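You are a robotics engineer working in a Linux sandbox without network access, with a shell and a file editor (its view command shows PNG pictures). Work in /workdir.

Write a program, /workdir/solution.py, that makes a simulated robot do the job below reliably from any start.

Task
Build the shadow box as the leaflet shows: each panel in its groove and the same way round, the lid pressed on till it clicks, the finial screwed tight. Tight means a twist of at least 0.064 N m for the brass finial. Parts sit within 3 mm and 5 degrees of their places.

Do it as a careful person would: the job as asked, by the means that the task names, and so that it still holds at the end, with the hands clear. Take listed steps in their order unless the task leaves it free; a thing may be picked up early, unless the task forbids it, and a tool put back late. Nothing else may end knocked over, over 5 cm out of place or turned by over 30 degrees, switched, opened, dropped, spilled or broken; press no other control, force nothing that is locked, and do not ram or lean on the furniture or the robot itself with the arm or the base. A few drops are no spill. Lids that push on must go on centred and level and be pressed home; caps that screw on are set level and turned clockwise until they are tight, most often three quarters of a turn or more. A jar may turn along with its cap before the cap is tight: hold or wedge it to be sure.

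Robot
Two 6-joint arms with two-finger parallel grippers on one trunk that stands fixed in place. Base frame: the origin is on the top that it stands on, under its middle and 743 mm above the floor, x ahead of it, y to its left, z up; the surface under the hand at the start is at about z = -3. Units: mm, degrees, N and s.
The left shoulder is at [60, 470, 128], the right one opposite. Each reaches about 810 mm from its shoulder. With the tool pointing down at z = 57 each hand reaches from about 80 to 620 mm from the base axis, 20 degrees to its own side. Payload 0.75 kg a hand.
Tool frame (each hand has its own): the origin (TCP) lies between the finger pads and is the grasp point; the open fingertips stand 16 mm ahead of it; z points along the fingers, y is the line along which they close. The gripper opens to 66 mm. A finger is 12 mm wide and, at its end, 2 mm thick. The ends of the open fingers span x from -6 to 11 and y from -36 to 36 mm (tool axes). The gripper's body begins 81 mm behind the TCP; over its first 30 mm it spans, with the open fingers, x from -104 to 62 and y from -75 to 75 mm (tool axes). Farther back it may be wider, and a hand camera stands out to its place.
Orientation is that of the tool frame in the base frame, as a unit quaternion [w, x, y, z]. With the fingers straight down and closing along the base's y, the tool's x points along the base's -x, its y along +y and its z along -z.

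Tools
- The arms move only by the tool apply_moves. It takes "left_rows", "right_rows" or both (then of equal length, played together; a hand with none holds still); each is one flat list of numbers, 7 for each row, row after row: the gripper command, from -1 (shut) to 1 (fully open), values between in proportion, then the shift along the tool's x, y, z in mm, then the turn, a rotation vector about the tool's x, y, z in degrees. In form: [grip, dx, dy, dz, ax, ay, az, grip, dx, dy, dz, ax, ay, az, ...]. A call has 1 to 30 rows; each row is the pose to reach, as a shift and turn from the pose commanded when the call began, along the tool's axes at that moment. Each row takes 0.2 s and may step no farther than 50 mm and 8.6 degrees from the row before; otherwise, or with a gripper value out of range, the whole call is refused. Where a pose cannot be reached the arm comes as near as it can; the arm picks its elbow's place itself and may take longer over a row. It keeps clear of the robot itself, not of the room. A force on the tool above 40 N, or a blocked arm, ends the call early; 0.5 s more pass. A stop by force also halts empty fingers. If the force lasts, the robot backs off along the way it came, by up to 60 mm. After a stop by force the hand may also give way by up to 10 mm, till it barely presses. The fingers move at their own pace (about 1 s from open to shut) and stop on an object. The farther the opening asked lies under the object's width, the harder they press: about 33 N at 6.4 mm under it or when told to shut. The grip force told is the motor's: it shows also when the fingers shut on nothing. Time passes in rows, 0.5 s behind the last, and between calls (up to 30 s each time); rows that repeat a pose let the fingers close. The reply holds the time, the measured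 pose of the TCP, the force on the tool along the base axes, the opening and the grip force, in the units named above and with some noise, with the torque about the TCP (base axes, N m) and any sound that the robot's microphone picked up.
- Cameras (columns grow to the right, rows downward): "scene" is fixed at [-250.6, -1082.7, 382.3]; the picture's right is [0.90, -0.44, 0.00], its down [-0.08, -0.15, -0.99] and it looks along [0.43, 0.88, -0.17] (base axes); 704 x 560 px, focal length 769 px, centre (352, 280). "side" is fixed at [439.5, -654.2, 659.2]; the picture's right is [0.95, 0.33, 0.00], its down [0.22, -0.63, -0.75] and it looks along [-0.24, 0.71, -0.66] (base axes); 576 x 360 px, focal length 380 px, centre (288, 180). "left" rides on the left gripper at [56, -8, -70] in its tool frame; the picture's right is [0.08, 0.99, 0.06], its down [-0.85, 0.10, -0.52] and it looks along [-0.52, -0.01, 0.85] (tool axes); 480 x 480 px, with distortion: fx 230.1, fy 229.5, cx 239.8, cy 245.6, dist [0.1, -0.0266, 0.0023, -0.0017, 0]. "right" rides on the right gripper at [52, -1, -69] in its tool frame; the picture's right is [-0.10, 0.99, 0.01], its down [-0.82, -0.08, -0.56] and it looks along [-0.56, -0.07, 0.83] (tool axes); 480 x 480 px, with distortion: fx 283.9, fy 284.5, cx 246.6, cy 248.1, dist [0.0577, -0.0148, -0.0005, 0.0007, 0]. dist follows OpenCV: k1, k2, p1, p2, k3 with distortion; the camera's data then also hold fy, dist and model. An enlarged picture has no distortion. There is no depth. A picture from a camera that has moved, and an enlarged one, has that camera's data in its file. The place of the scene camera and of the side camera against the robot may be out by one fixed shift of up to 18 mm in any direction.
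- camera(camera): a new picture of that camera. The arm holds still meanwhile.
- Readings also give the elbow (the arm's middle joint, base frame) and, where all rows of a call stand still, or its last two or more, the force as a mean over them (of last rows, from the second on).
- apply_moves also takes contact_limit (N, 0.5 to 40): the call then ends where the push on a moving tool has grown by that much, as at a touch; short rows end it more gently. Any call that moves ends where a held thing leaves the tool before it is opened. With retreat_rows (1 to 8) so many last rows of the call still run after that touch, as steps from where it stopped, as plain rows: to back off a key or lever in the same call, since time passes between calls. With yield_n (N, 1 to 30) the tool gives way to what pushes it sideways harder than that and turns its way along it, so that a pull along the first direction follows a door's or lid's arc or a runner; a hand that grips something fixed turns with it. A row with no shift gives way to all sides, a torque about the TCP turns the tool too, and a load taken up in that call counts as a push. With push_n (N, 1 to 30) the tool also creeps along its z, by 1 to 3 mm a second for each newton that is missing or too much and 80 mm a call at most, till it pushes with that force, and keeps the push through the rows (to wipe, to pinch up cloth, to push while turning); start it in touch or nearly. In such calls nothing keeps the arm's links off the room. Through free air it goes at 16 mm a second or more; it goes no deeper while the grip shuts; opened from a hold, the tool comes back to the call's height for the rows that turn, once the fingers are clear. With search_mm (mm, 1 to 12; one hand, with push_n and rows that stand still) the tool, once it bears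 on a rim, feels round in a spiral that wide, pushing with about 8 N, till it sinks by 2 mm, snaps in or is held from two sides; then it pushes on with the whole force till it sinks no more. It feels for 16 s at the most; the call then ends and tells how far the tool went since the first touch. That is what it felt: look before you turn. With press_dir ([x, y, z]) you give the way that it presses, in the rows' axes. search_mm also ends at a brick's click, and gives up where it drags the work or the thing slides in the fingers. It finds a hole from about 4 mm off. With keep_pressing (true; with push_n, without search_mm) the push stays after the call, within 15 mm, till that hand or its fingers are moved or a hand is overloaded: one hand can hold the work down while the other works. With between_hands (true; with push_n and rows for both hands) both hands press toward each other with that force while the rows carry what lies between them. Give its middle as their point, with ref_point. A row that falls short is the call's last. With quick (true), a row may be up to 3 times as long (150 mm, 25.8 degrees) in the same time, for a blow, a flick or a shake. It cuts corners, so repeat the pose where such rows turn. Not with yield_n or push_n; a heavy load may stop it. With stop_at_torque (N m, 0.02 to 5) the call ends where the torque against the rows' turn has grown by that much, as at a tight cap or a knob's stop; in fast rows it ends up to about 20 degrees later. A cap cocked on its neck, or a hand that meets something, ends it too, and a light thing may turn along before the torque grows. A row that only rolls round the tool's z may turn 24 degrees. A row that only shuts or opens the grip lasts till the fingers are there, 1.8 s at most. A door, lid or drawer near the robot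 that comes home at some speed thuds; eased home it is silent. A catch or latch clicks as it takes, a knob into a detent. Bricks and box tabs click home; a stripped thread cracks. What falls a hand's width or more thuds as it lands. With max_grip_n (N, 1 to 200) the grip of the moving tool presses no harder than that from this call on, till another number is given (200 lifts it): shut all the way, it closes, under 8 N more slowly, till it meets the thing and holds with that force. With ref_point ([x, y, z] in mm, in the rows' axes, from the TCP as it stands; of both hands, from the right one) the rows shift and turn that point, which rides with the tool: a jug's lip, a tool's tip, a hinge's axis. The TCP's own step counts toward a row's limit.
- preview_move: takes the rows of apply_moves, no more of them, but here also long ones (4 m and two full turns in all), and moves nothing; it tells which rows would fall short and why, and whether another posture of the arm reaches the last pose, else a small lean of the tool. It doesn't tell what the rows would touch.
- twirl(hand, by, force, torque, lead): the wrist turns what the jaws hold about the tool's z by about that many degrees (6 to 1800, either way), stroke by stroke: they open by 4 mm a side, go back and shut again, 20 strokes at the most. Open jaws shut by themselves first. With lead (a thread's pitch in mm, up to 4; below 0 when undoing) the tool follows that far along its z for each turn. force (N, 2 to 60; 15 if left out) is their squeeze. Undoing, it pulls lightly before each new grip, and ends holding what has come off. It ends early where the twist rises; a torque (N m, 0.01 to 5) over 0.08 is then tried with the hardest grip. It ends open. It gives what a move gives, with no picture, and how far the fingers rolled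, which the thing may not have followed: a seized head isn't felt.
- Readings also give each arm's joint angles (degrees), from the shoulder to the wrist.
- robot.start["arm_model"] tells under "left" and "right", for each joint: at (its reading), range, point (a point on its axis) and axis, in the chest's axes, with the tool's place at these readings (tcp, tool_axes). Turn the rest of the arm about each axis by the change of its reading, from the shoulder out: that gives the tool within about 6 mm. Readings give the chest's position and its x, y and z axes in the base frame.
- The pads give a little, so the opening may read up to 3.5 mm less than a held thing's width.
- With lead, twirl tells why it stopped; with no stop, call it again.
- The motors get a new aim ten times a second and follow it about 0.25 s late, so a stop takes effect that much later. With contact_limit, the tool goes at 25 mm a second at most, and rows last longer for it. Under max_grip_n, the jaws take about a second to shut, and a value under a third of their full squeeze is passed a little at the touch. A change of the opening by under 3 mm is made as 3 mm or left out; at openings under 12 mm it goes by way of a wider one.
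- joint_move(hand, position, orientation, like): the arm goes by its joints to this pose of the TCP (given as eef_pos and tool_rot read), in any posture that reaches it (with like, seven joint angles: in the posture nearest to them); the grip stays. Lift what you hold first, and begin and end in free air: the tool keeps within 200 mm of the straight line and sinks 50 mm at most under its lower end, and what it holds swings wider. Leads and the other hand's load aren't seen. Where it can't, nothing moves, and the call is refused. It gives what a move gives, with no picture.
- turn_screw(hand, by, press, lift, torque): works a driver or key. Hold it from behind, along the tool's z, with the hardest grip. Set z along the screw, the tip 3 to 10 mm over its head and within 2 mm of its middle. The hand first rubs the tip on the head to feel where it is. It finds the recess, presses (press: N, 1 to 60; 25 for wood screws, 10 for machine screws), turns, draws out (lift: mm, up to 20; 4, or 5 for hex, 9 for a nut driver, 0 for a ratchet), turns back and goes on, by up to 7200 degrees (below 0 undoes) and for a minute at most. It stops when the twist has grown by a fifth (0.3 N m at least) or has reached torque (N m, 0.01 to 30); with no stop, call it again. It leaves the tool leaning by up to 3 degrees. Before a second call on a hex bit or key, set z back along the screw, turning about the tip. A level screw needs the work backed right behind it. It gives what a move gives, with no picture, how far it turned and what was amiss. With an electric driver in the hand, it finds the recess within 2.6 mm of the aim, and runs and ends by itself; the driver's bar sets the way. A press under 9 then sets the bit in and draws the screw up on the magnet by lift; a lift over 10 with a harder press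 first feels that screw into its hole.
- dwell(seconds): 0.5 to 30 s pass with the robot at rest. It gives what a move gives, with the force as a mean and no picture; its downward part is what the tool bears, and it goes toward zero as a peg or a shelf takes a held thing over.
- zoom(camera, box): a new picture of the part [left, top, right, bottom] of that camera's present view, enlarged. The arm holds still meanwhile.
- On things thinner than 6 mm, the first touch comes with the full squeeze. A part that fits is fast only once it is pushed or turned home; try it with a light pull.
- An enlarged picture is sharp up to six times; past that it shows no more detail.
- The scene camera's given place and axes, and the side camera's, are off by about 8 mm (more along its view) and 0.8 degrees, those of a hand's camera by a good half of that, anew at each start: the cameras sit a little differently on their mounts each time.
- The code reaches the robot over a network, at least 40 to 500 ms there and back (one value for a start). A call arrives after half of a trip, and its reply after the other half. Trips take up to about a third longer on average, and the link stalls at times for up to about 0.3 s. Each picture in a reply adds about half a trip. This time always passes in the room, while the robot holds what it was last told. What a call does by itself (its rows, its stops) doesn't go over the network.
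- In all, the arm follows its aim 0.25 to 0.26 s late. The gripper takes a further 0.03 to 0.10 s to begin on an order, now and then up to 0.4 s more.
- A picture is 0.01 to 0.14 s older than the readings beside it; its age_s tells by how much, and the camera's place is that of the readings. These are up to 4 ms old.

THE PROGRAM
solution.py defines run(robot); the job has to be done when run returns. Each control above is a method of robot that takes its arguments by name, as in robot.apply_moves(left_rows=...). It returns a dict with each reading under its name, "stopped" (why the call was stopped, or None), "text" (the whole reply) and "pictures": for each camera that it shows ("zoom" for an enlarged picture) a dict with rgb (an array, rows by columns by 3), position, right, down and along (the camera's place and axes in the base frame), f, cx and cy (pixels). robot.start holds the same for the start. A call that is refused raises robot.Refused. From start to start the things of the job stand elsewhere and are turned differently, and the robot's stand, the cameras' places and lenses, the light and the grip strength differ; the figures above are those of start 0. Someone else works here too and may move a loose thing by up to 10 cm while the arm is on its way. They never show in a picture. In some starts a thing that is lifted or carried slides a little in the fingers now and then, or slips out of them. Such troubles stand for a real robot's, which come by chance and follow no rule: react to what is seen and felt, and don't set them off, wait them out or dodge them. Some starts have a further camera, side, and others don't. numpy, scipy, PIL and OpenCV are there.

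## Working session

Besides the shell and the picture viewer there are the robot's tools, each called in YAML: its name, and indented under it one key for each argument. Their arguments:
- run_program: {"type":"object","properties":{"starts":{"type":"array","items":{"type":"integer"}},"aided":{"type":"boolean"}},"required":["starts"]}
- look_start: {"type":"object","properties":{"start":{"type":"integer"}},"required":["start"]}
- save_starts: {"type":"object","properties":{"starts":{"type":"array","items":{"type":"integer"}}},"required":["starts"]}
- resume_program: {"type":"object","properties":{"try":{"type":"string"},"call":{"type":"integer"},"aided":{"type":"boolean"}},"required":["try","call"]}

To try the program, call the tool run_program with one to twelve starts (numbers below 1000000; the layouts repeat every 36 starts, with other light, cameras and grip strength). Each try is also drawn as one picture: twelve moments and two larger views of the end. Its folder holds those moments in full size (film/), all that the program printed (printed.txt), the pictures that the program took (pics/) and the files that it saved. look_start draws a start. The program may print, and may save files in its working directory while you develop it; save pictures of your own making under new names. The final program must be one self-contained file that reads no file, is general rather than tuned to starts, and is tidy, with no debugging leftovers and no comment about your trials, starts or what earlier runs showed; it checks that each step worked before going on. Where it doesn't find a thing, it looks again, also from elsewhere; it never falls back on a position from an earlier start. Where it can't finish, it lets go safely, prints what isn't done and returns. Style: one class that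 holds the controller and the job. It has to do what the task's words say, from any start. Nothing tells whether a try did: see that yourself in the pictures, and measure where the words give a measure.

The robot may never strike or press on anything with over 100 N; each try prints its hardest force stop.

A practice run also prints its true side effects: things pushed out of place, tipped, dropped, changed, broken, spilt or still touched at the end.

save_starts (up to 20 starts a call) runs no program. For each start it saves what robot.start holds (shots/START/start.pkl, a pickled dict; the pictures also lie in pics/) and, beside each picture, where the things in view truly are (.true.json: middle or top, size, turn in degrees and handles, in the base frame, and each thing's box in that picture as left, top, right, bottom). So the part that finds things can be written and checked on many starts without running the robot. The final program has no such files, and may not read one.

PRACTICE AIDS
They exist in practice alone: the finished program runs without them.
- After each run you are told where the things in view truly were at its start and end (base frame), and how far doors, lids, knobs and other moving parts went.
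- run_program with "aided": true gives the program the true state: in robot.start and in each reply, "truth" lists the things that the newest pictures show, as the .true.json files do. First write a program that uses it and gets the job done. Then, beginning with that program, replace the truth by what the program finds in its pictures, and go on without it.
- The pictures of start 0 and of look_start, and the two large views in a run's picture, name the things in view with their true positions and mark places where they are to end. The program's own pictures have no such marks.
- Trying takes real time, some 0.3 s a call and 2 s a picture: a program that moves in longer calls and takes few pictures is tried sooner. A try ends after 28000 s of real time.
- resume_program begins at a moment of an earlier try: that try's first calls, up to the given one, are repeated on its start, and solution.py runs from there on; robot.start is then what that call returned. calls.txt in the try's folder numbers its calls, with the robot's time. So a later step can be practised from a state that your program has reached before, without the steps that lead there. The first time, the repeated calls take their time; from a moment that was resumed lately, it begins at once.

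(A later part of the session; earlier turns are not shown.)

View /workdir/v/a.jpg

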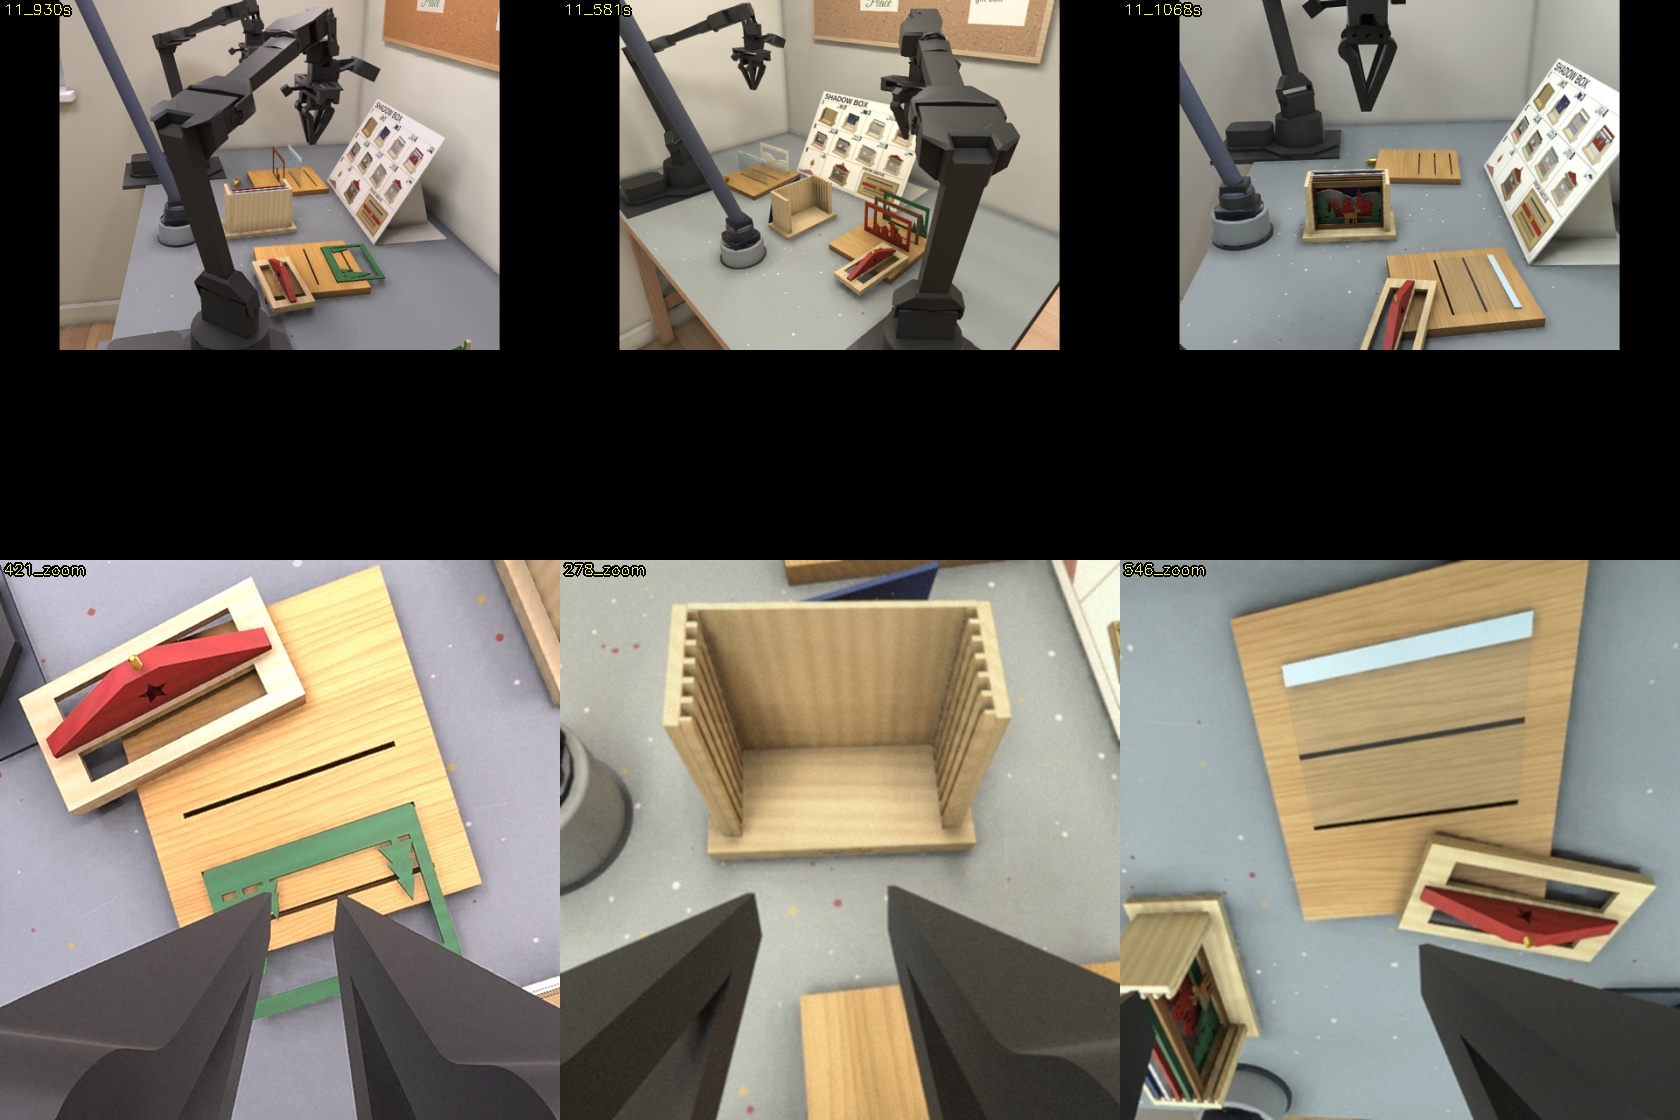

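```bash
cd /workdir && wc -l src/*.py && cat src/a_geometry.py src/b_shapes.py
```

```text
  156 src/a_geometry.py
  135 src/b_shapes.py
  159 src/c_vision.py
  334 src/d_estimate.py
  262 src/e_motion.py
  314 src/f_job.py
  216 src/g_top.py
   70 src/h_run.py
 1646 total
"""Builds the shadow box: six panels into their grooves, the lid pressed on, the finial screwed tight.

Every part is a union of convex solids whose edges are fitted to the hand cameras' pictures. All
sightings go into one least-squares estimate, which also yields the errors of the joint readings and
of the camera mounts. One hand carries a part while the other hand's camera watches it.

Lengths are in mm and poses are 4 x 4 matrices. Angles are in degrees, except in twists
(a shift and a rotation vector in radians, six numbers).
"""
import itertools
from functools import lru_cache, partial
from types import SimpleNamespace as Record

import cv2
import numpy as np
from numpy.linalg import inv, norm
from scipy import ndimage
from scipy.linalg import block_diag
from scipy.optimize import linear_sum_assignment
from scipy.spatial import ConvexHull
from scipy.spatial.transform import Rotation

# ---------------------------------------------------------------------------------------- poses


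def shift(x=0.0, y=0.0, z=0.0):
    offset = np.stack(np.broadcast_arrays(x, y, z), -1)
    pose = np.tile(np.eye(4), offset.shape[:-1] + (1, 1))
    pose[..., :3, 3] = offset
    return pose


def turn(i, j, degrees):
    pose = shift(np.zeros(np.shape(degrees)))
    pose[..., i, i] = pose[..., j, j] = np.cos(np.radians(degrees))
    pose[..., j, i] = np.sin(np.radians(degrees))
    pose[..., i, j] = -pose[..., j, i]
    return pose


rx, ry, rz = partial(turn, 1, 2), partial(turn, 2, 0), partial(turn, 0, 1)
DOWN = ry(180)
UP = np.array([0, 0, 1.0])


def apply(pose, points):
    """Points taken through a pose, or through each of a stack of poses."""
    offset = pose[:3, 3] if pose.ndim == 2 else pose[..., None, :3, 3]
    return np.asarray(points, float) @ np.swapaxes(pose[..., :3, :3], -1, -2) + offset


def twist(goal, pose):
    """The shift and the turn about its own origin that take pose to goal."""
    return np.r_[goal[:3, 3] - pose[:3, 3], Rotation.from_matrix(goal[:3, :3] @ pose[:3, :3].T).as_rotvec()]


def nudge(pose, step):
    moved = shift(*(pose[:3, 3] + step[:3]))
    moved[:3, :3] = cv2.Rodrigues(np.asarray(step[3:], float))[0] @ pose[:3, :3]
    return moved


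def swing(axes, pivots, point):
    """Twists at a point (columns) for one radian about each of some axes."""
    return np.hstack([np.cross(axes, point - pivots), axes]).T


def unit(vectors):
    return vectors / norm(vectors, axis=-1, keepdims=True)


def angle(a, b):
    return np.degrees(np.arccos(np.clip((unit(a) * unit(b)).sum(-1), -1, 1)))


def heading(pose):
    return np.degrees(np.arctan2(pose[..., 1, 0], pose[..., 0, 0]))


def lean(pose):
    return angle(pose[..., :3, 2], UP)


def grid(*values):
    return [a.ravel() for a in np.meshgrid(*values, indexing='ij')]


# ---------------------------------------------------------------------------------------- the arms

SIDES = {'left': 1, 'right': -1}
UPPER_ARM, FOREARM, HAND = np.hypot(300, 60), 300.0, 199.7
BEND = np.degrees(np.arctan2(60, 300))
JOINT_LOW = np.array([-150, -45, 28, -110, 12, -168])
JOINT_HIGH = np.array([150, 63, 168, 110, 119, 168])
RAISED = np.array([0, -3, 68, 0, 108, 0])
STROKE = 158  # the tool rolls so far either way when it screws
EMPTY = 0.5  # shut fingers read less than this
NARROW = 13  # an opening at which the fingers hide little
SAG = np.array([0, -0.17, -0.13, -0.6, -0.6, 0])  # degrees of command per N m of weight
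FRICTION = np.array([0.3, 0.45, 0.35, 0.08, 0.05, 0.2])  # degrees by which a joint trails its command


def links(shoulder, q):
    """Frames of the waist, upper arm, forearm, forearm roll, wrist and tool for joint angles q."""
    q = np.moveaxis(q, -1, 0)
    waist = shift(*shoulder) @ rz(q[0])
    upper = waist @ ry(q[1])
    fore = upper @ shift(60, 0, 300) @ ry(q[2])
    roll = fore @ shift(z=FOREARM) @ rz(q[3])
    wrist = roll @ ry(q[4])
    return np.array([waist, upper, fore, roll, wrist, wrist @ shift(z=HAND) @ rz(q[5])])


def joint_axes(frames):
    return frames[range(6), :3, [2, 1, 1, 2, 1, 2]], frames[:, :3, 3]


def solve_joints(shoulder, tool):
    """Joint angles for a tool pose, elbow up. Beyond reach the elbow comes out straight."""
    wrist = tool[..., :3, 3] - HAND * tool[..., :3, 2] - shoulder
    span = norm(wrist, axis=-1)
    waist = np.degrees(np.arctan2(wrist[..., 1], wrist[..., 0]))
    slope, at_shoulder, at_wrist = np.degrees(np.arccos(np.clip([
        wrist[..., 2] / span,
        (span ** 2 + UPPER_ARM ** 2 - FOREARM ** 2) / (2 * span * UPPER_ARM),
        (span ** 2 + FOREARM ** 2 - UPPER_ARM ** 2) / (2 * span * FOREARM)], -1, 1)))
    rest = ry(-slope - at_wrist) @ rz(-waist) @ tool
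    return np.stack([waist, slope - at_shoulder - BEND, at_shoulder + at_wrist + BEND, *np.degrees([
        np.arctan2(rest[..., 1, 2], rest[..., 0, 2]), np.arccos(np.clip(rest[..., 2, 2], -1, 1)),
        np.arctan2(rest[..., 2, 1], -rest[..., 2, 0])])], -1)


def within_limits(q):
    return ((q > JOINT_LOW) & (q < JOINT_HIGH)).all(-1)


def weight_torques(frames):
    axes, pivots = joint_axes(frames)
    torques = np.zeros(6)
    for link, kg, middle in (1, 0.8, (30, 0, 150)), (2, 0.75, (0, 0, 150)), (5, 0.9, (-8, 0, -110)):
        torques[:link + 1] -= 9.8e-3 * kg * swing(axes, pivots, apply(frames[link], middle))[2, :link + 1]
    return torques


def arm_balls(frames, opening):
    """Balls (middles, radii) that cover an arm; the last ones are those of the hand."""
    hand = [(0, 0, -150, 38), (0, 0, -100, 35), (48, 0, -88, 30), (-78, 0, -110, 36), (-40, 0, -130, 35)]
    for side in 1, -1:
        hand += [(0, 50 * side, -100, 30)]
        hand += [(x, side * (opening / 2 + y), z, r) for x, y, z, r in
                 ((2, 2, 11, 5), (2, 5, 0, 8), (0, 11, -20, 14), (0, 18, -50, 24))]
    groups = ((1, [(0, 0, 220, 32), (0, 0, 295, 30)]), (2, [(0, 0, z, 38) for z in range(0, 301, 60)]), (5, hand))
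    return (np.concatenate([apply(frames[link], np.array(balls)[:, :3]) for link, balls in groups], -2),
            np.array([ball[3] for _, balls in groups for ball in balls]))


# ---------------------------------------------------------------------------------------- shapes

# Colours against the table's: warmth, its fall with lightness, magenta, their spread; lightness, its spread.
PAINTS = np.array([
    [0.13, 0.0, 0.0, 0.09, 0.2, 0.3],
    [0.41, 0.25, -0.045, 0.15, 0.0, 1.5],
    [0.66, 0.2, 0.0, 0.18, 0.0, 1.5],
    [0.95, 0.0, 0.44, 0.35, 0.0, 9.0],
    [1.12, 0.0, -0.27, 0.32, 0.0, 9.0],
    [0.1, 0.0, 0.0, 0.3, -1.3, 0.45],
    [-0.48, 0.0, 0.08, 0.25, -0.9, 0.7],
    [0.19, 0.25, -0.02, 0.16, 0.0, 0.7],
    [0.05, 0.0, -0.3, 0.2, -0.8, 0.7],
    [0.6, 0.15, 0.02, 0.24, -0.8, 0.45],
    [0.0, 0.0, -0.02, 0.15, 0.1, 0.45],
    [0.5, 0.0, -0.1, 0.4, 0.0, 0.6]])
PAPER, WOOD, OAK, RED, BRASS, BLACK, NAVY, WHITE, GREEN, BROWN, FROST, YELLOW = range(len(PAINTS))

# Nominal sizes; the kit's common scale is measured.
CASE_TOP, CASE_FLOOR, CASE_INNER, CASE_OUTER, CASE_DEPTH = 112.2, 10.7, 70.75, 77.8, 35.5
GROOVES = 27.5 - 11 * np.arange(6)
PANEL_HALF, PANEL_HEIGHT, PANEL_TOP_IN_SLOT = 70.0, 100.0, 103.2
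SLOT_ROWS = ((-25, 25, 75), (-75, -25, 25), (5, 45, 85), (-85, -45, -5))
LID_SKIRT, GABLE_TOP, STUD_TOP = 7.0, 45.0, 51.6
LID_SEAT = CASE_TOP - LID_SKIRT
FINIAL_RADIUS, FINIAL_FOOT = 10.0, 8.0
TIGHT = 0.064  # N m


def box(xs, ys, zs):
    return np.array(list(itertools.product(xs, ys, zs)), float)


def prism(outline, axis, ends):
    return np.vstack([np.insert(np.array(outline, float), axis, end, 1) for end in ends])


def ring(radius, sides=20):
    return radius * rz(np.arange(sides) * 360 / sides)[:, :2, 0]


def both(half):
    return -half, half


def solid(corners, paint=BLACK):
    planes = ConvexHull(corners).equations
    planes = planes[np.unique(np.round(planes, 3) + 0.0, axis=0, return_index=True)[1]]
    on = (np.abs(corners @ planes[:, :3].T + planes[:, 3]) < 1e-3).astype(int)
    return Record(corners=corners, planes=planes, paint=paint, edges=corners[np.argwhere(np.tril(on @ on.T > 1, -1))])


def case_shape():
    """Origin under its middle, the back wall at +y. The ribs come last."""
    walls = (CASE_FLOOR, CASE_TOP)
    parts = [box(both(88), both(45.9), (0, CASE_FLOOR)), box(both(CASE_INNER), (31.5, CASE_DEPTH), walls)]
    parts += [box((side * CASE_INNER, side * CASE_OUTER), both(CASE_DEPTH), walls) for side in (1, -1)]
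    for side, middle in itertools.product((1, -1), range(-33, 34, 11)):
        outline = [(np.clip(middle + y, -CASE_DEPTH, 32), z)
                   for half, z in ((3.63, CASE_FLOOR), (3.63, CASE_TOP - 6.4), (1.63, CASE_TOP)) for y in both(half)]
        parts.append(prism(outline + [(-CASE_DEPTH, CASE_TOP)] * (middle == -33), 0, (side * 65.7, side * CASE_INNER)))
    return [solid(part, WOOD) for part in parts]


def panel_shape(paint, sill, *figures):
    """Origin in the middle of its top edge, the front at -y. Figures stand on the frame's sill."""
    parts = [box(both(70), both(1.5), (89, 100)), box(both(70), both(1.5), (0, sill))]
    parts += [box((side * 61, side * 70), both(1.5), (sill, 89)) for side in (1, -1)]
    parts += [prism(np.reshape(figure, (-1, 2)), 1, both(1.5)) for figure in figures]
    return [solid(part - [0, 0, PANEL_HEIGHT], paint) for part in parts]


def fir(x, height):
    return [np.array([(-half, foot), (0, tip), (half, foot)]) * height + (x, 18)
            for half, foot, tip in ((0.29, 0.07, 0.65), (0.22, 0.35, 0.85), (0.14, 0.62, 1))]


def lid_shape():
    """Origin in the middle of the skirt's lower rim."""
    plate, skirt = (LID_SKIRT, 12), (0, LID_SKIRT)
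    parts = [box(both(62), both(9), plate)]
    for side in 1, -1:
        parts += [box(both(82.6), (side * 30, side * 40.1), plate), box((side * 62, side * 82.6), both(30), plate),
                  box(both(82.6), (side * 36.1, side * 40.1), skirt), box((side * 78.6, side * 82.6), both(36.1), skirt)]
    gable = prism([(x, z) for half, z in ((76, 12), (76, 16), (11, GABLE_TOP)) for x in both(half)], 1, both(6))
    stud = prism(ring(2.45, 10), 2, (GABLE_TOP, STUD_TOP))
    return [solid(gable, RED), solid(stud, BRASS)] + [solid(part, WOOD) for part in parts]


def finial_shape():
    """Origin in the middle of its barrel, the point at +z."""
    rings = [prism(ring(r), 2, [z]) for r, z in ((FINIAL_RADIUS, -FINIAL_FOOT), (FINIAL_RADIUS, 8), (4.85, 13), (1, 22))]
    return [solid(np.vstack(pair), BRASS) for pair in zip(rings, rings[1:])]


def leaflet_shape():
    """Origin under the middle of its front edge; it leans toward +y. The plan view is printed low on the right."""
    plan = prism([(z * 135 / 265 - y, z) for z in (10, 75) for y in (0, 0.2)], 0, (60, 190))
    return [solid(prism([(0, 0), (135, 265), (193, 0)], 0, both(210)), PAPER), solid(plan, OAK)]


@lru_cache(None)
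def finger_shape(opening):
    sections = (((-0.5, 9.3), (-0.8, 1), 15), ((-12.8, 16.4), (2.5, 16.3), -20), ((-24, 22.5), (5, 30), -50))
    return [solid(np.vstack([box(xs, side * np.add(ys, opening / 2), [z]) for xs, ys, z in pair]))
            for pair in zip(sections, sections[1:]) for side in (1, -1)]


# From the back groove to the front one, each as the leaflet shows it from the front.
PANELS = {
    'sky panel': [solid(box(both(70), both(1.5), (-100, 0)), NAVY),
                  solid(prism(ring(7.3, 12) + (33, -22.2), 1, (-1.51, -1.5)), YELLOW)],
    'hills panel': panel_shape(WHITE, 48, (-61, 48, -61, 63, -50, 66.5, -36, 69, -22, 65.5, 8, 48),
                               (6, 48, 28, 56.5, 46, 60, 61, 57.5, 61, 48)),
    'village panel': panel_shape(RED, 28, (-41, 28, -41, 43.5, -30, 51.5, -19, 43.5, -19, 28),
                                 (-14, 28, -14, 49, -4, 57, 6, 49, 6, 28), (14, 28, 14, 60, 19.5, 80, 25, 60, 25, 28),
                                 (25, 28, 25, 44, 36, 52.5, 48, 44, 48, 28)),
    'forest panel': panel_shape(GREEN, 18, *fir(-50, 58), *fir(-32.3, 26.5), *fir(52, 40)),
    'stag panel': panel_shape(BROWN, 10, (-9, 22, -9, 31, -5, 32.5, 14.5, 32.5, 14.5, 22),
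                              (9.5, 32.5, 12.5, 39.5, 16, 41.5, 21.5, 39.5, 21.5, 35.5, 14.5, 32.5),
                              (12.5, 39.5, 8, 48, 10, 49, 15, 41), (14, 41, 16.7, 49, 19, 48, 16.5, 41),
                              *[(x - 1.6, 10, x - 1.6, 22, x + 1.6, 22, x + 1.6, 10) for x in (-7.3, -2.2, 7, 12.7)]),
    'clear pane': [solid(box(both(70), both(1.5), (-11, 0)), FROST)],
}
HAND_BODY = [solid(box(both(22), both(72), (-112, -83))), solid(box((-104, 62), both(24), (-135, -83))),
             solid(box(both(28), both(32), (-230, -110)))]
# The robot's own mast and arm bases, and the nearest that a wall behind the left base can be.
FIXTURES = [solid(prism(ring(55, 8), 2, (-20, 110))),
            solid(np.vstack([box(both(25), both(25), [100]), box((-350, -150), both(25), [600])]))]
FIXTURES += [solid(part * [1, side, 1]) for side in (1, -1) for part in (
    box((-155, 166), (362, 578), (-20, 8)), box((-130, 0), (412, 528), (0, 75)),
    prism(ring(66, 12) + (60, 470), 2, (0, 150)))]
FIXTURES += [solid(apply(shift(166, 595) @ rz(yaw), box(both(900), (0, 400), both(900)))) for yaw in (0, -14)]
```

```bash
cd /workdir && cat src/c_vision.py src/d_estimate.py
```

```text
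# ---------------------------------------------------------------------------------------- pictures


def colour_features(rgb):
    """Lightness, warmth and magenta, all logarithmic."""
    red, green, blue = cv2.split(np.log(cv2.GaussianBlur(rgb.astype(np.float32), (0, 0), 0.8) + 12))
    return cv2.merge([(red + green + blue) / 3, red - blue, (red + blue) / 2 - green])


def commonest_colour(features):
    colour = np.median(features, 0)
    for radius in 0.2, 0.1, 0.05:
        distance = norm((features - colour) * [0.2, 1, 1], axis=1)
        colour = np.median(features[distance <= max(radius, distance.min())], 0)
    return colour


def likeness(features, paint):
    warmth, fall, magenta, spread, lightness, latitude = np.moveaxis(PAINTS[paint], -1, 0)
    light, warm, pink = np.moveaxis(features, -1, 0)
    hue = ((warm + fall * light - warmth) ** 2 + 2 * (pink - magenta) ** 2) / spread ** 2
    return np.exp(-0.5 * (hue + ((light - lightness) / latitude) ** 2))


def shrink(view, factor):
    features = cv2.resize(view.features, None, fx=1 / factor, fy=1 / factor, interpolation=cv2.INTER_AREA)
    return Record(features=features, pose=view.pose, f=view.f / factor, centre=(view.centre + 0.5) / factor - 0.5)


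def project(view, points):
    """Pixels and depths of points."""
    local = (points - view.pose[:3, 3]) @ view.pose[:3, :3]
    return local[..., :2] / np.maximum(local[..., 2:], 1) * view.f + view.centre, local[..., 2]


def sight_lines(view, pixels):
    return np.c_[(pixels - view.centre) / view.f, np.ones(len(pixels))] @ view.pose[:3, :3].T


def cast(view, pixels, bodies):
    """Depth, paint and upward slope of the first face of bodies (solids, placing) at each pixel."""
    depth, paint, upward = np.full(len(pixels), 1e4), np.full(len(pixels), -1), np.zeros(len(pixels))
    columns, rows = pixels.T.copy()
    for solids, placing in bodies:
        back = inv(placing)
        eye, lines = apply(back, view.pose[:3, 3]), sight_lines(view, pixels) @ back[:3, :3].T
        for part in solids:
            corners = project(view, apply(placing, part.corners))[0]
            (left, top), (right, bottom) = corners.min(0), corners.max(0)
            near = np.flatnonzero((columns > left) & (columns < right) & (rows > top) & (rows < bottom))
            if len(near):
                rate = part.planes[:, :3] @ lines[near].T + 1e-12
                reach = -(part.planes[:, :3] @ eye + part.planes[:, 3])[:, None] / rate
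                entries = np.where(rate < 0, reach, 0)
                entry = entries.max(0)
                hit = (entry < np.where(rate > 0, reach, 1e4).min(0)) & (entry < depth[near])
                depth[near[hit]], paint[near[hit]] = entry[hit], part.paint
                upward[near[hit]] = (part.planes[:, :3] @ placing[2, :3])[entries[:, hit].argmax(0)]
    return depth, paint, upward


def lay_out(view, placing, points, tangents):
    """Pixels, picture normals and depths of edge points."""
    pixels, depth = project(view, apply(placing, points))
    along = project(view, apply(placing, points + 0.1 * tangents))[0] - pixels + 1e-12
    return pixels, unit(along[:, ::-1] * [-1, 1]), depth


def visible_edges(view, solids, placing, others=(), spacing=4):
    """Points on a body's edges that should show: borders of a paint, and creases lit from above."""
    edges = np.vstack([part.edges for part in solids])
    ends, depth = project(view, apply(placing, edges))
    counts = np.minimum(norm(ends[:, 0] - ends[:, 1], axis=1) / spacing + 0.7, 300).astype(int) * (depth.min(1) > 15)
    edge = np.repeat(np.arange(len(edges)), counts)
    share = (np.arange(len(edge)) - (np.cumsum(counts) - counts)[edge] + 0.5) / counts[edge]
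    run = edges[edge, 1] - edges[edge, 0]
    points, tangents = edges[edge, 0] + share[:, None] * run, unit(run)
    pixels, normals, depth = lay_out(view, placing, points, tangents)
    keep = np.flatnonzero(((pixels > 3) & (pixels < len(view.features) - 4)).all(1))

    def beside(bodies, *offsets):
        found = cast(view, np.vstack([pixels[keep] + offset * normals[keep] for offset in offsets]), bodies)
        return [values.reshape(len(offsets), -1) for values in found]

    if others:
        keep = keep[beside(others, -3, 0, 3)[0].min(0) > depth[keep] - 4]
    first, paint, upward = beside([(solids, placing)], -1.5, 1.5, -0.05, 0.05)
    border = (paint[0] != paint[1]) & (paint[2] != paint[3])
    crease = (paint[0] == paint[1]) & (paint[0] != BRASS) & ((upward[1] - upward[0]) * (upward[3] - upward[2]) > 0.2)
    inward = np.sign(np.where(border, paint[1] - paint[0], upward[1] - upward[0]))
    shows = (border | crease) & (first[2:].min(0) > depth[keep] - 1)
    return Record(points=points[keep[shows]], tangents=tangents[keep[shows]] * inward[shows, None],
                  border=border[shows], paint=paint[:2].max(0)[shows])


def match_edges(view, edges, pixels, normals, spread):
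    """For each edge point, the offset to the likeliest edge in the picture and that edge's merit."""
    reach = int(2.5 * spread) + 2
    across = pixels[:, None] + np.arange(-reach - 2, reach + 3)[:, None] * normals[:, None]
    along = (normals[:, ::-1] * [1, -1])[:, None]
    profile = sum(cv2.remap(view.features, (across + step * along).astype(np.float32), None, cv2.INTER_LINEAR,
                            borderMode=cv2.BORDER_REPLICATE) for step in (-2, 0, 2)) / 3
    slope, alike = (profile[:, 3:-1] - profile[:, 1:-3]) / 2, likeness(profile, edges.paint[:, None])
    border, inside, outside = edges.border[:, None], alike[:, 4:], alike[:, :-4]
    contrast = np.where(border, np.sqrt(slope ** 2 @ [1, 2.25, 2.25]), np.maximum(slope[..., 0], 0))
    merit = contrast / (contrast + 0.03) * (contrast > 0.01)
    merit *= np.where(border, (0.15 + 0.85 * inside) * (1 - 0.75 * outside), 0.1 + 0.5 * inside)
    contrast *= np.exp(profile[:, 2:-2, 0])
    before, here, after = contrast[:, :-2], contrast[:, 1:-1], contrast[:, 2:]
    offset = np.arange(1 - reach, reach) + np.clip(
        0.5 * (before - after) / np.minimum(before - 2 * here + after, -1e-9), -0.5, 0.5)
    merit = np.where((here >= before) & (here > after), merit[:, 1:-1], 0)
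    best = np.arange(len(merit)), (merit ** 2 * np.exp(-0.5 * (offset / spread) ** 2)).argmax(1)
    return offset[best], merit[best]


def fit_edges(view, solids, size, pose, expected, covariance, others, spreads):
    """Moves a body's pose till its edges lie on those in the picture, narrowing the search by spreads (px)."""
    prior = inv(covariance)
    for count, spread in enumerate(spreads):
        placing = pose * [size, size, size, 1]
        if count % 4 == 0:
            edges = visible_edges(view, solids, placing, others)
        if len(edges.points) < 12:
            return Record(pose=pose, share=0.0, support=0.0, count=0)
        pixels, normals, depth = lay_out(view, placing, edges.points, edges.tangents)
        offset, merit = match_edges(view, edges, pixels, normals, spread)
        merit = merit * (edges.border | (spread < 4.5))
        gain = np.c_[normals * view.f, (normals * (view.centre - pixels)).sum(1)] / depth[:, None] @ view.pose[:3, :3].T
        jacobian = np.c_[gain, np.cross(edges.points @ placing[:3, :3].T, gain)]
        pull, step = prior @ twist(expected, pose), np.zeros(6)
        for _ in range(4):
            weight = merit / (spread * (1 + ((offset - jacobian @ step) / (0.8 * spread)) ** 2)) ** 2
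            information = jacobian.T @ (jacobian * weight[:, None])
            step = np.linalg.solve(information + prior, jacobian.T @ (weight * offset) + pull)
        pose, offset = nudge(pose, step), offset - jacobian @ step
    scatter = inv(information + np.diag([1e-4] * 3 + [1e-1] * 3))
    hits = np.minimum(merit / 0.25, 1) * (np.abs(offset) < 1.2)
    return Record(pose=pose, scatter=scatter, rest=scatter @ jacobian.T @ (weight * offset),
                  share=hits.mean(), support=(hits - 0.3).sum(), count=len(hits))


def paint_maps(view, solids):
    return {paint: cv2.GaussianBlur(likeness(view.features, paint), (0, 0), 2) for paint in {s.paint for s in solids}}


def best_shift(view, maps, solids, placing, reach, others=()):
    """The vote for, and the size of, the picture shift that best puts a body's borders on those of its paints."""
    edges = visible_edges(view, solids, placing, others, spacing=8)
    pixels, normals, _ = lay_out(view, placing, edges.points, edges.tangents)
    steps = np.arange(-reach, reach + 1, 2 + reach // 30)
    votes = np.zeros((len(steps), len(steps)))
    for paint, side in itertools.product(maps, (1, -1)):
        probes = (pixels + 4 * side * normals + 0.5)[edges.border & (edges.paint == paint)].astype(int)
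        columns, rows = np.clip(probes.T[..., None] + steps, 0, len(view.features) - 1)
        votes += side * maps[paint][rows[:, None], columns[..., None]].sum(0)
    return votes.max(), steps[list(np.unravel_index(votes.argmax(), votes.shape))]


# ---------------------------------------------------------------------------------------- the job


class ShadowBoxBuilder:
    """The controller and the job. A step that fails raises RuntimeError and is tried again."""

    # Unknown in each arm: six joint offsets, the give of two wrist joints, the twist of the camera's mount.
    ARM_SPREAD = np.r_[[2.0] * 6, 0.5, 0.5, [3.0] * 3, [0.008] * 3]
    ARM_USUAL = np.r_[[0.0] * 6, 0.7, 0.7, [0.0] * 6]
    # The kit's scale and the table's height come first.
    SPREAD = np.r_[0.05, 6.0, ARM_SPREAD, ARM_SPREAD]
    USUAL = np.r_[1.0, -3.0, ARM_USUAL, ARM_USUAL]

    def __init__(self, robot):
        self.robot, self.readings = robot, robot.start
        self.random = np.random.default_rng(0)
        self.at_rest, self.clicks, self.attempt = False, 0, 0
        self.twists = [0.05]  # what the wrist reads while the finial runs freely
        self.arms = []
        for index, (name, side) in enumerate(SIDES.items()):
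            arm = Record(name=name, side=side, shoulder=np.array([60.3, 470 * side, 128.1]), opening=66.0, tone=None,
                         errors=slice(2 + 14 * index, 16 + 14 * index), way=np.zeros(6), trim=np.eye(4),
                         adrift=True, at_work=False)
            picture = robot.start['pictures'][name]
            camera = shift(*picture['position'])
            camera[:3, :3] = Rotation.from_matrix(np.c_[picture['right'], picture['down'], picture['along']]).as_matrix()
            arm.command = self.read_tool(arm)
            arm.mount = inv(arm.command) @ camera
            arm.aim = solve_joints(arm.shoulder, arm.command)
            self.arms.append(arm)
        self.case = self.new_thing('case', case_shape(), rough=4, flat=True, mistakable=[rz(180)])
        self.leaflet = self.new_thing('leaflet', leaflet_shape(), flat=True, scaled=False, least=0.55)
        self.leaflet.middle *= 0.3  # its lower part is what the cameras mostly see
        self.boards = [self.new_thing(name + ' board', [solid(box(both(95), both(105), (0, 16)), OAK)], flat=True,
                                      mistakable=[rz(90), shift(y=20), shift(y=-20)], least=0.55)
                       for name in SIDES]
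        self.panels = [self.new_thing(name, shape, bounds=PANELS['sky panel'][0].corners, least=0.5)
                       for name, shape in PANELS.items()]
        self.lid = self.new_thing('lid', lid_shape())
        self.finial = self.new_thing('finial', finial_shape(), least=0.6)
        self.things = [self.case, self.leaflet, *self.boards, *self.panels, self.lid, self.finial]
        self.forget()

    def forget(self):
        """Begins all estimates anew."""
        self.unknowns, self.covariance = self.USUAL.copy(), np.diag(self.SPREAD ** 2)
        self.spots, self.sightings, self.survey = [], [], []
        self.unexplored = [solid(box((-100, 700), both(450), (0, 115))), solid(box((410, 700), both(450), (0, 270)))]
        for thing in self.things:
            thing.spot = None

    @staticmethod
    def new_thing(name, solids, rough=None, bounds=None, flat=False, scaled=True, mistakable=(), least=0.68):
        """Its first few solids (rough) make its outline. A flat thing stands level on the table.

        It can be mistaken for itself in some other poses, and counts as seen when a least share of its edges shows.
        Its spot is the estimate of its pose; once it is built in, it has a seat in the case's frame.
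        """
        corners = np.vstack([part.corners for part in solids]) if bounds is None else bounds
        low, high = corners.min(0), corners.max(0)
        hull = solid(corners[ConvexHull(corners).vertices])
        skin = np.vstack([np.linspace(a, b, int(norm(b - a) / 25) + 2) for a, b in hull.edges])
        return Record(name=name, solids=solids, rough=solids[:rough], hull=hull, middle=(low + high) / 2,
                      skin=skin[np.unique(skin // 8, axis=0, return_index=True)[1]], radius=norm(high - low) / 2,
                      flat=flat, scaled=scaled, mistakable=mistakable, least=least, spot=None, seat=None, last=[])

    # ------------------------------------------------------------------------------------ estimates

    @property
    def scale(self):
        return self.unknowns[0]

    @property
    def table(self):
        return self.unknowns[1]

    def other(self, arm):
        return self.arms[arm is self.arms[0]]

    def read_tool(self, arm):
        pose = shift(*self.readings[arm.name + '_eef_pos'])
        pose[:3, :3] = Rotation.from_quat(np.roll(self.readings[arm.name + '_tool_rot'], -1)).as_matrix()
        return pose

    def read_joints(self):
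        return {arm.name: solve_joints(arm.shoulder, self.read_tool(arm)) for arm in self.arms}

    def joint_errors(self, arm, torques):
        errors = self.unknowns[arm.errors]
        return errors[:6] + np.r_[0, 0, 0, errors[6:8], 0] * torques

    def posture(self, arm, read=None):
        """Where an arm truly is at some joint readings, by default the present ones."""
        q = (read or self.read_joints())[arm.name]
        torques = weight_torques(links(arm.shoulder, q))
        q = q + self.joint_errors(arm, torques)
        frames = links(arm.shoulder, q)
        return Record(q=q, frames=frames, torques=torques, tool=frames[5],
                      camera=frames[5] @ nudge(arm.mount, self.unknowns[arm.errors][8:]))

    def size(self, thing):
        return self.scale if thing.scaled else 1.0

    def where(self, thing):
        spot = thing.spot
        if not spot:
            return self.on(self.case, *thing.seat)
        return self.posture(spot.holder).tool @ spot.pose if spot.holder else spot.pose

    def known(self, but=()):
        """The things whose places are known."""
        return [t for t in self.things if (t.spot or t.seat and self.case.spot) and not any(t is other for other in but)]

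    def placing(self, thing, pose=None):
        """Takes a thing's nominal coordinates to the base frame."""
        return (self.where(thing) if pose is None else pose) * np.r_[[self.size(thing)] * 3, 1]

    def middle(self, thing):
        return apply(self.placing(thing), thing.middle)

    def suppose(self, thing, pose, mm, degrees, holder=None):
        """Begins a new estimate of a thing's pose. In a hand, its spreads lie along the tool's axes."""
        spread = np.r_[np.ones(3) * mm, np.radians(np.ones(3) * degrees)]
        level = thing.flat and not holder
        if level:
            pose = shift(*pose[:2, 3], self.table) @ rz(heading(pose))
            spread[2:5] = 0.1, 0.001, 0.001
        if holder:
            pose = inv(self.posture(holder).tool) @ pose
        thing.spot = Record(pose=pose, supposed=pose, spread=spread, holder=holder, level=level,
                            scaled=thing.scaled, index=None)

    def expectation(self, arm, read, spot):
        """A spot's pose, the camera's pose, and how the one moves against the other with the unknowns."""
        watching = self.posture(arm, read)
        postures, parent = [(arm, watching, -1)], np.eye(4)
        if spot.holder:
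            postures.append((spot.holder, self.posture(spot.holder, read), 1))
            parent = postures[1][1].tool
        pose, eye, tool_axes = parent @ spot.pose, watching.camera[:3, 3], watching.tool[:3, :3]
        jacobian = np.zeros((6, len(self.unknowns) + 6))
        for limb, posture, sign in postures:
            turns = sign * np.radians(swing(*joint_axes(posture.frames), pose[:3, 3]))
            jacobian[:, limb.errors][:, :8] += np.c_[turns, (turns * posture.torques)[:, 3:5]]
        jacobian[:3, arm.errors][:, 8:11] = -tool_axes
        jacobian[:, arm.errors][:, 11:] = -swing(tool_axes.T, eye, pose[:3, 3])
        jacobian[:3, 0] = spot.scaled * (eye - pose[:3, 3]) / self.scale
        jacobian[:3, -6:-3] = jacobian[3:, -3:] = parent[:3, :3]
        return pose, watching.camera, jacobian

    def uncertainty(self, spot):
        """The covariance of the unknowns and of one spot."""
        count = len(self.unknowns)
        if spot.index is None:
            return block_diag(self.covariance[:count, :count], np.diag(spot.spread ** 2))
        index = np.r_[:count, spot.index]
        return self.covariance[np.ix_(index, index)]

    def adjust(self, rounds=2):
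        """Least squares over all sightings, for the unknowns and the poses of all spots."""
        count = len(self.unknowns)
        for _ in range(rounds):
            weights = np.concatenate([self.SPREAD] + [spot.spread for spot in self.spots]) ** -2.0
            normal = np.diag(weights)
            pull = weights * np.concatenate([self.USUAL - self.unknowns] + [twist(s.supposed, s.pose) for s in self.spots])
            for spot in self.spots:
                if spot.level:
                    z = spot.index.start + 2
                    pull[z] = weights[z] * (self.table - spot.pose[2, 3])
                    pull[1] -= pull[z]
                    normal[1, 1] += weights[z]
                    normal[1, z] = normal[z, 1] = -weights[z]
            for sighting in self.sightings:
                pose, camera, jacobian = self.expectation(sighting.arm, sighting.read, sighting.spot)
                index, seen = np.r_[:count, sighting.spot.index], sighting.seen.copy()
                seen[:3, 3] *= self.scale if sighting.spot.scaled else 1
                miss = twist(camera @ seen, pose) + sighting.rest
                sighting.misfit = miss @ sighting.weight @ miss
                weight = sighting.weight / (1 + sighting.settled * sighting.misfit / 30)
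                sighting.settled = True
                normal[np.ix_(index, index)] += jacobian.T @ weight @ jacobian
                pull[index] += jacobian.T @ weight @ miss
            self.covariance = inv(normal)
            step = self.covariance @ pull
            self.unknowns += step[:count]
            for spot in self.spots:
                spot.pose = nudge(spot.pose, step[spot.index])

    # ------------------------------------------------------------------------------------ seeing

    def make_view(self, arm, picture):
        return Record(arm=arm, read=self.read_joints(), pose=self.posture(arm).camera, f=picture['f'],
                      centre=np.array([picture['cx'], picture['cy']]) - 0.5, features=colour_features(picture['rgb']),
                      openings={name: round(self.readings[name + '_opening']) for name in SIDES})

    @staticmethod
    def balance(view):
        """Takes the table's colour out of a view, at the view's own exposure."""
        view.features -= view.arm.tone
        sample = view.features[::6, ::6].reshape(-1, 3)
        grey = sample[(norm(sample[:, 1:], axis=1) < 0.06) & (sample[:, 0] > -0.7), 0]
        view.features[..., 0] -= np.median(np.r_[grey, np.zeros(100)])
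        return view

    def screens(self, view, thing):
        """All that might hide a thing in a view."""
        hands = [(finger_shape(view.openings[arm.name]) + HAND_BODY * (arm is not view.arm),
                  self.posture(arm, view.read).tool) for arm in self.arms]
        return hands + [(t.rough, self.placing(t)) for t in self.known([thing])]

    def fit(self, view, thing, turned=np.eye(4), tries=8):
        """The best fit of a thing in a view, within what is known of its pose."""
        expected, view.pose, jacobian = self.expectation(view.arm, view.read, thing.spot)
        covariance = jacobian @ self.uncertainty(thing.spot) @ jacobian.T + np.diag([0.3] * 3 + [2e-5] * 3)
        expected, others, size = expected @ turned, self.screens(view, thing), self.size(thing)
        distance = norm(apply(expected, thing.middle) - view.pose[:3, 3])
        doubt = np.sqrt(np.linalg.eigvalsh(view.pose[:3, :2].T @ covariance[:3, :3] @ view.pose[:3, :2])[-1]) / distance
        coarse = shrink(view, int(np.clip(view.f * min(doubt / 3, thing.radius / distance / 50), 1, 4)))
        maps, best = paint_maps(coarse, thing.rough), None
        for attempt in range(tries):
            pose = nudge(expected, (attempt > 1) * self.random.multivariate_normal(np.zeros(6), covariance))
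            if attempt:
                pixel = project(coarse, apply(pose, thing.middle))[0]
                step = best_shift(coarse, maps, thing.rough, self.placing(thing, pose),
                                  int(np.clip(3 * doubt * coarse.f, 2, 100)), others)[1]
                axis = np.cross(*unit(sight_lines(coarse, np.array([pixel, pixel + step]))))
                pose = nudge(view.pose, np.r_[0, 0, 0, axis]) @ inv(view.pose) @ pose
            if doubt * view.f > 6:
                pose = fit_edges(coarse, thing.rough, size, pose, expected, covariance, others, (9, 7, 6, 5, 4, 3, 2)).pose
            fit = fit_edges(view, thing.solids, size, pose, expected, covariance, others, (4, 3, 2, 1.5, 1, 1))
            fit.support -= twist(fit.pose, expected) @ np.linalg.solve(covariance, twist(fit.pose, expected))
            if best is None or fit.support > best.support:
                best = fit
            if best.share > 0.8 or not best.count:
                break
        return best

    def see(self, view, thing):
        """Fits a thing in a view and, if enough of its edges are there, takes that into the estimate."""
        fit = self.fit(view, thing)
        if fit.share < thing.least:
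            return False
        if thing.spot.index is None:
            thing.spot.index = slice(len(self.covariance), len(self.covariance) + 6)
            self.spots.append(thing.spot)
        seen = inv(view.pose) @ fit.pose
        seen[:3, 3] /= self.size(thing)
        line = fit.pose[:3, 3] - view.pose[:3, 3]
        slack = np.c_[np.diag([0.15] * 3 + [0.15 / thing.radius] * 3), np.r_[line * 0.15 / thing.radius, 0, 0, 0],
                      0.0008 * swing(np.eye(3), 0, line)]
        self.sightings.append(Record(arm=view.arm, read=view.read, spot=thing.spot, seen=seen, rest=fit.rest,
                                     weight=inv(2 * fit.scatter + slack @ slack.T), settled=False))
        self.adjust()
        return True

    def candidates(self, thing, views, attitudes, allowed):
        """Poses at which a thing's colours show in some views, the likeliest first."""
        voted, mapped = [], []
        for view in views:
            view.pose = self.posture(view.arm, view.read).camera
            coarse = shrink(view, max(1, round(view.f * thing.radius / view.pose[2, 3] / 70)))
            maps = paint_maps(coarse, thing.rough)
            mapped.append((coarse, maps))
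            pixels = np.c_[tuple(grid(*[np.arange(16, len(coarse.features), 32)] * 2))]
            pixels = pixels[ndimage.maximum_filter(maps[thing.rough[0].paint], 32)[tuple(pixels.T[::-1])] > 0.5]
            for attitude, pixel in itertools.product(shift(z=self.table) @ attitudes, pixels):
                pose = self.drop_onto(coarse, pixel, thing, attitude)
                if allowed(*pose[:2, 3]):
                    vote, step = best_shift(coarse, maps, thing.rough, self.placing(thing, pose), 20)
                    voted.append((vote, self.drop_onto(coarse, pixel + step, thing, attitude)))
        poses, lever = [], np.repeat([1, thing.radius], 3)
        for _, pose in sorted(voted, key=lambda entry: -entry[0]):
            if len(poses) < 60 and all(norm(twist(pose, old) * lever) > 4 + 0.1 * thing.radius for old in poses):
                poses.append(pose)
        votes = [[best_shift(*entry, thing.rough, self.placing(thing, pose), 6)[0] for entry in mapped] for pose in poses]
        return [(poses[i], views[np.argmax(votes[i])]) for i in np.argsort([-sum(row) for row in votes])]

    def locate(self, thing, views, attitudes, allowed):
        """Seeks a thing in some views, wherever allowed(x, y) holds. Tells whether it was found."""
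        scored = []
        for pose, view in self.candidates(thing, views, attitudes, allowed)[:int(6 + 400 / thing.radius)]:
            self.suppose(thing, pose, 4 + 0.07 * thing.radius, (5, 5, 6 + 150 / thing.radius))
            fit = self.fit(view, thing, tries=4)
            self.suppose(thing, fit.pose, 3, 2)
            if fit.share > 0.45 and all(norm(twist(fit.pose, old) * np.repeat([1, 50], 3)) > 3 for _, old in scored):
                scored += [(sum(self.fit(v, thing, change, 3).support for v in views), fit.pose @ change)
                           for change in (np.eye(4), *thing.mistakable)]
        support, pose = max(scored + [(0, None)], key=lambda entry: entry[0])
        if support > 40 + 0.4 * thing.radius:
            self.suppose(thing, pose, 3, 3)
            best, *others = sorted(views, key=lambda v: -self.fit(v, thing, tries=2).support)
            if self.see(best, thing):
                thing.spot.spread[:2] *= 10
                self.adjust()
                for view in others:
                    self.see(view, thing)
                return True
        thing.spot = None
        return False

    def drop_onto(self, view, pixel, thing, attitude):
        """A pose, slid level till the thing's middle shows at a pixel."""
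        middle, eye = apply(self.placing(thing, attitude), thing.middle), view.pose[:3, 3]
        line = sight_lines(view, pixel[None])[0]
        return shift(*(eye + line * (middle[2] - eye[2]) / min(line[2], -1e-3) - middle)[:2]) @ attitude

    def sort_panels(self, views, panels):
        """Tells which slot each of some panels stands in. views has some for each board."""
        for panel in panels:
            panel.spot = None
        scores = {}
        for number, (board, seen_in) in enumerate(zip(self.boards, views)):
            for y, panel, yaw in itertools.product(set(np.ravel(SLOT_ROWS)), panels, (0, 180)):
                self.suppose_in_slot(panel, (board, y, yaw), 0.3, 0.2)
                scores[number, y, panel.name, yaw] = sum(self.fit(view, panel, tries=1).support for view in seen_in)
                panel.spot = None
        choices = []
        for rows in itertools.product(SLOT_ROWS, repeat=2):
            slots = [(number, y) for number, row in enumerate(rows) for y in row]
            table = np.array([[[scores[(*slot, p.name, yaw)] for yaw in (0, 180)] for slot in slots] for p in panels])
            pairs = list(zip(*linear_sum_assignment(-table.max(2))))
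            choices.append((sum(table[pair].max() for pair in pairs),
                            [(self.boards[slots[j][0]], slots[j][1], 180 * table[i, j].argmax()) for i, j in pairs]))
        for panel, slot in zip(panels, max(choices, key=lambda choice: choice[0])[1]):
            self.suppose_in_slot(panel, slot)

    def suppose_in_slot(self, panel, slot, mm=1.5, degrees=1.0):
        board, y, yaw = panel.slot = slot
        self.suppose(panel, self.on(board, 0, y, PANEL_TOP_IN_SLOT) @ rz(yaw), mm, degrees)

    def on(self, thing, x=0.0, y=0.0, z=0.0):
        """A thing's frame, shifted by nominal lengths."""
        return self.where(thing) @ shift(x * self.scale, y * self.scale, z * self.scale)
```

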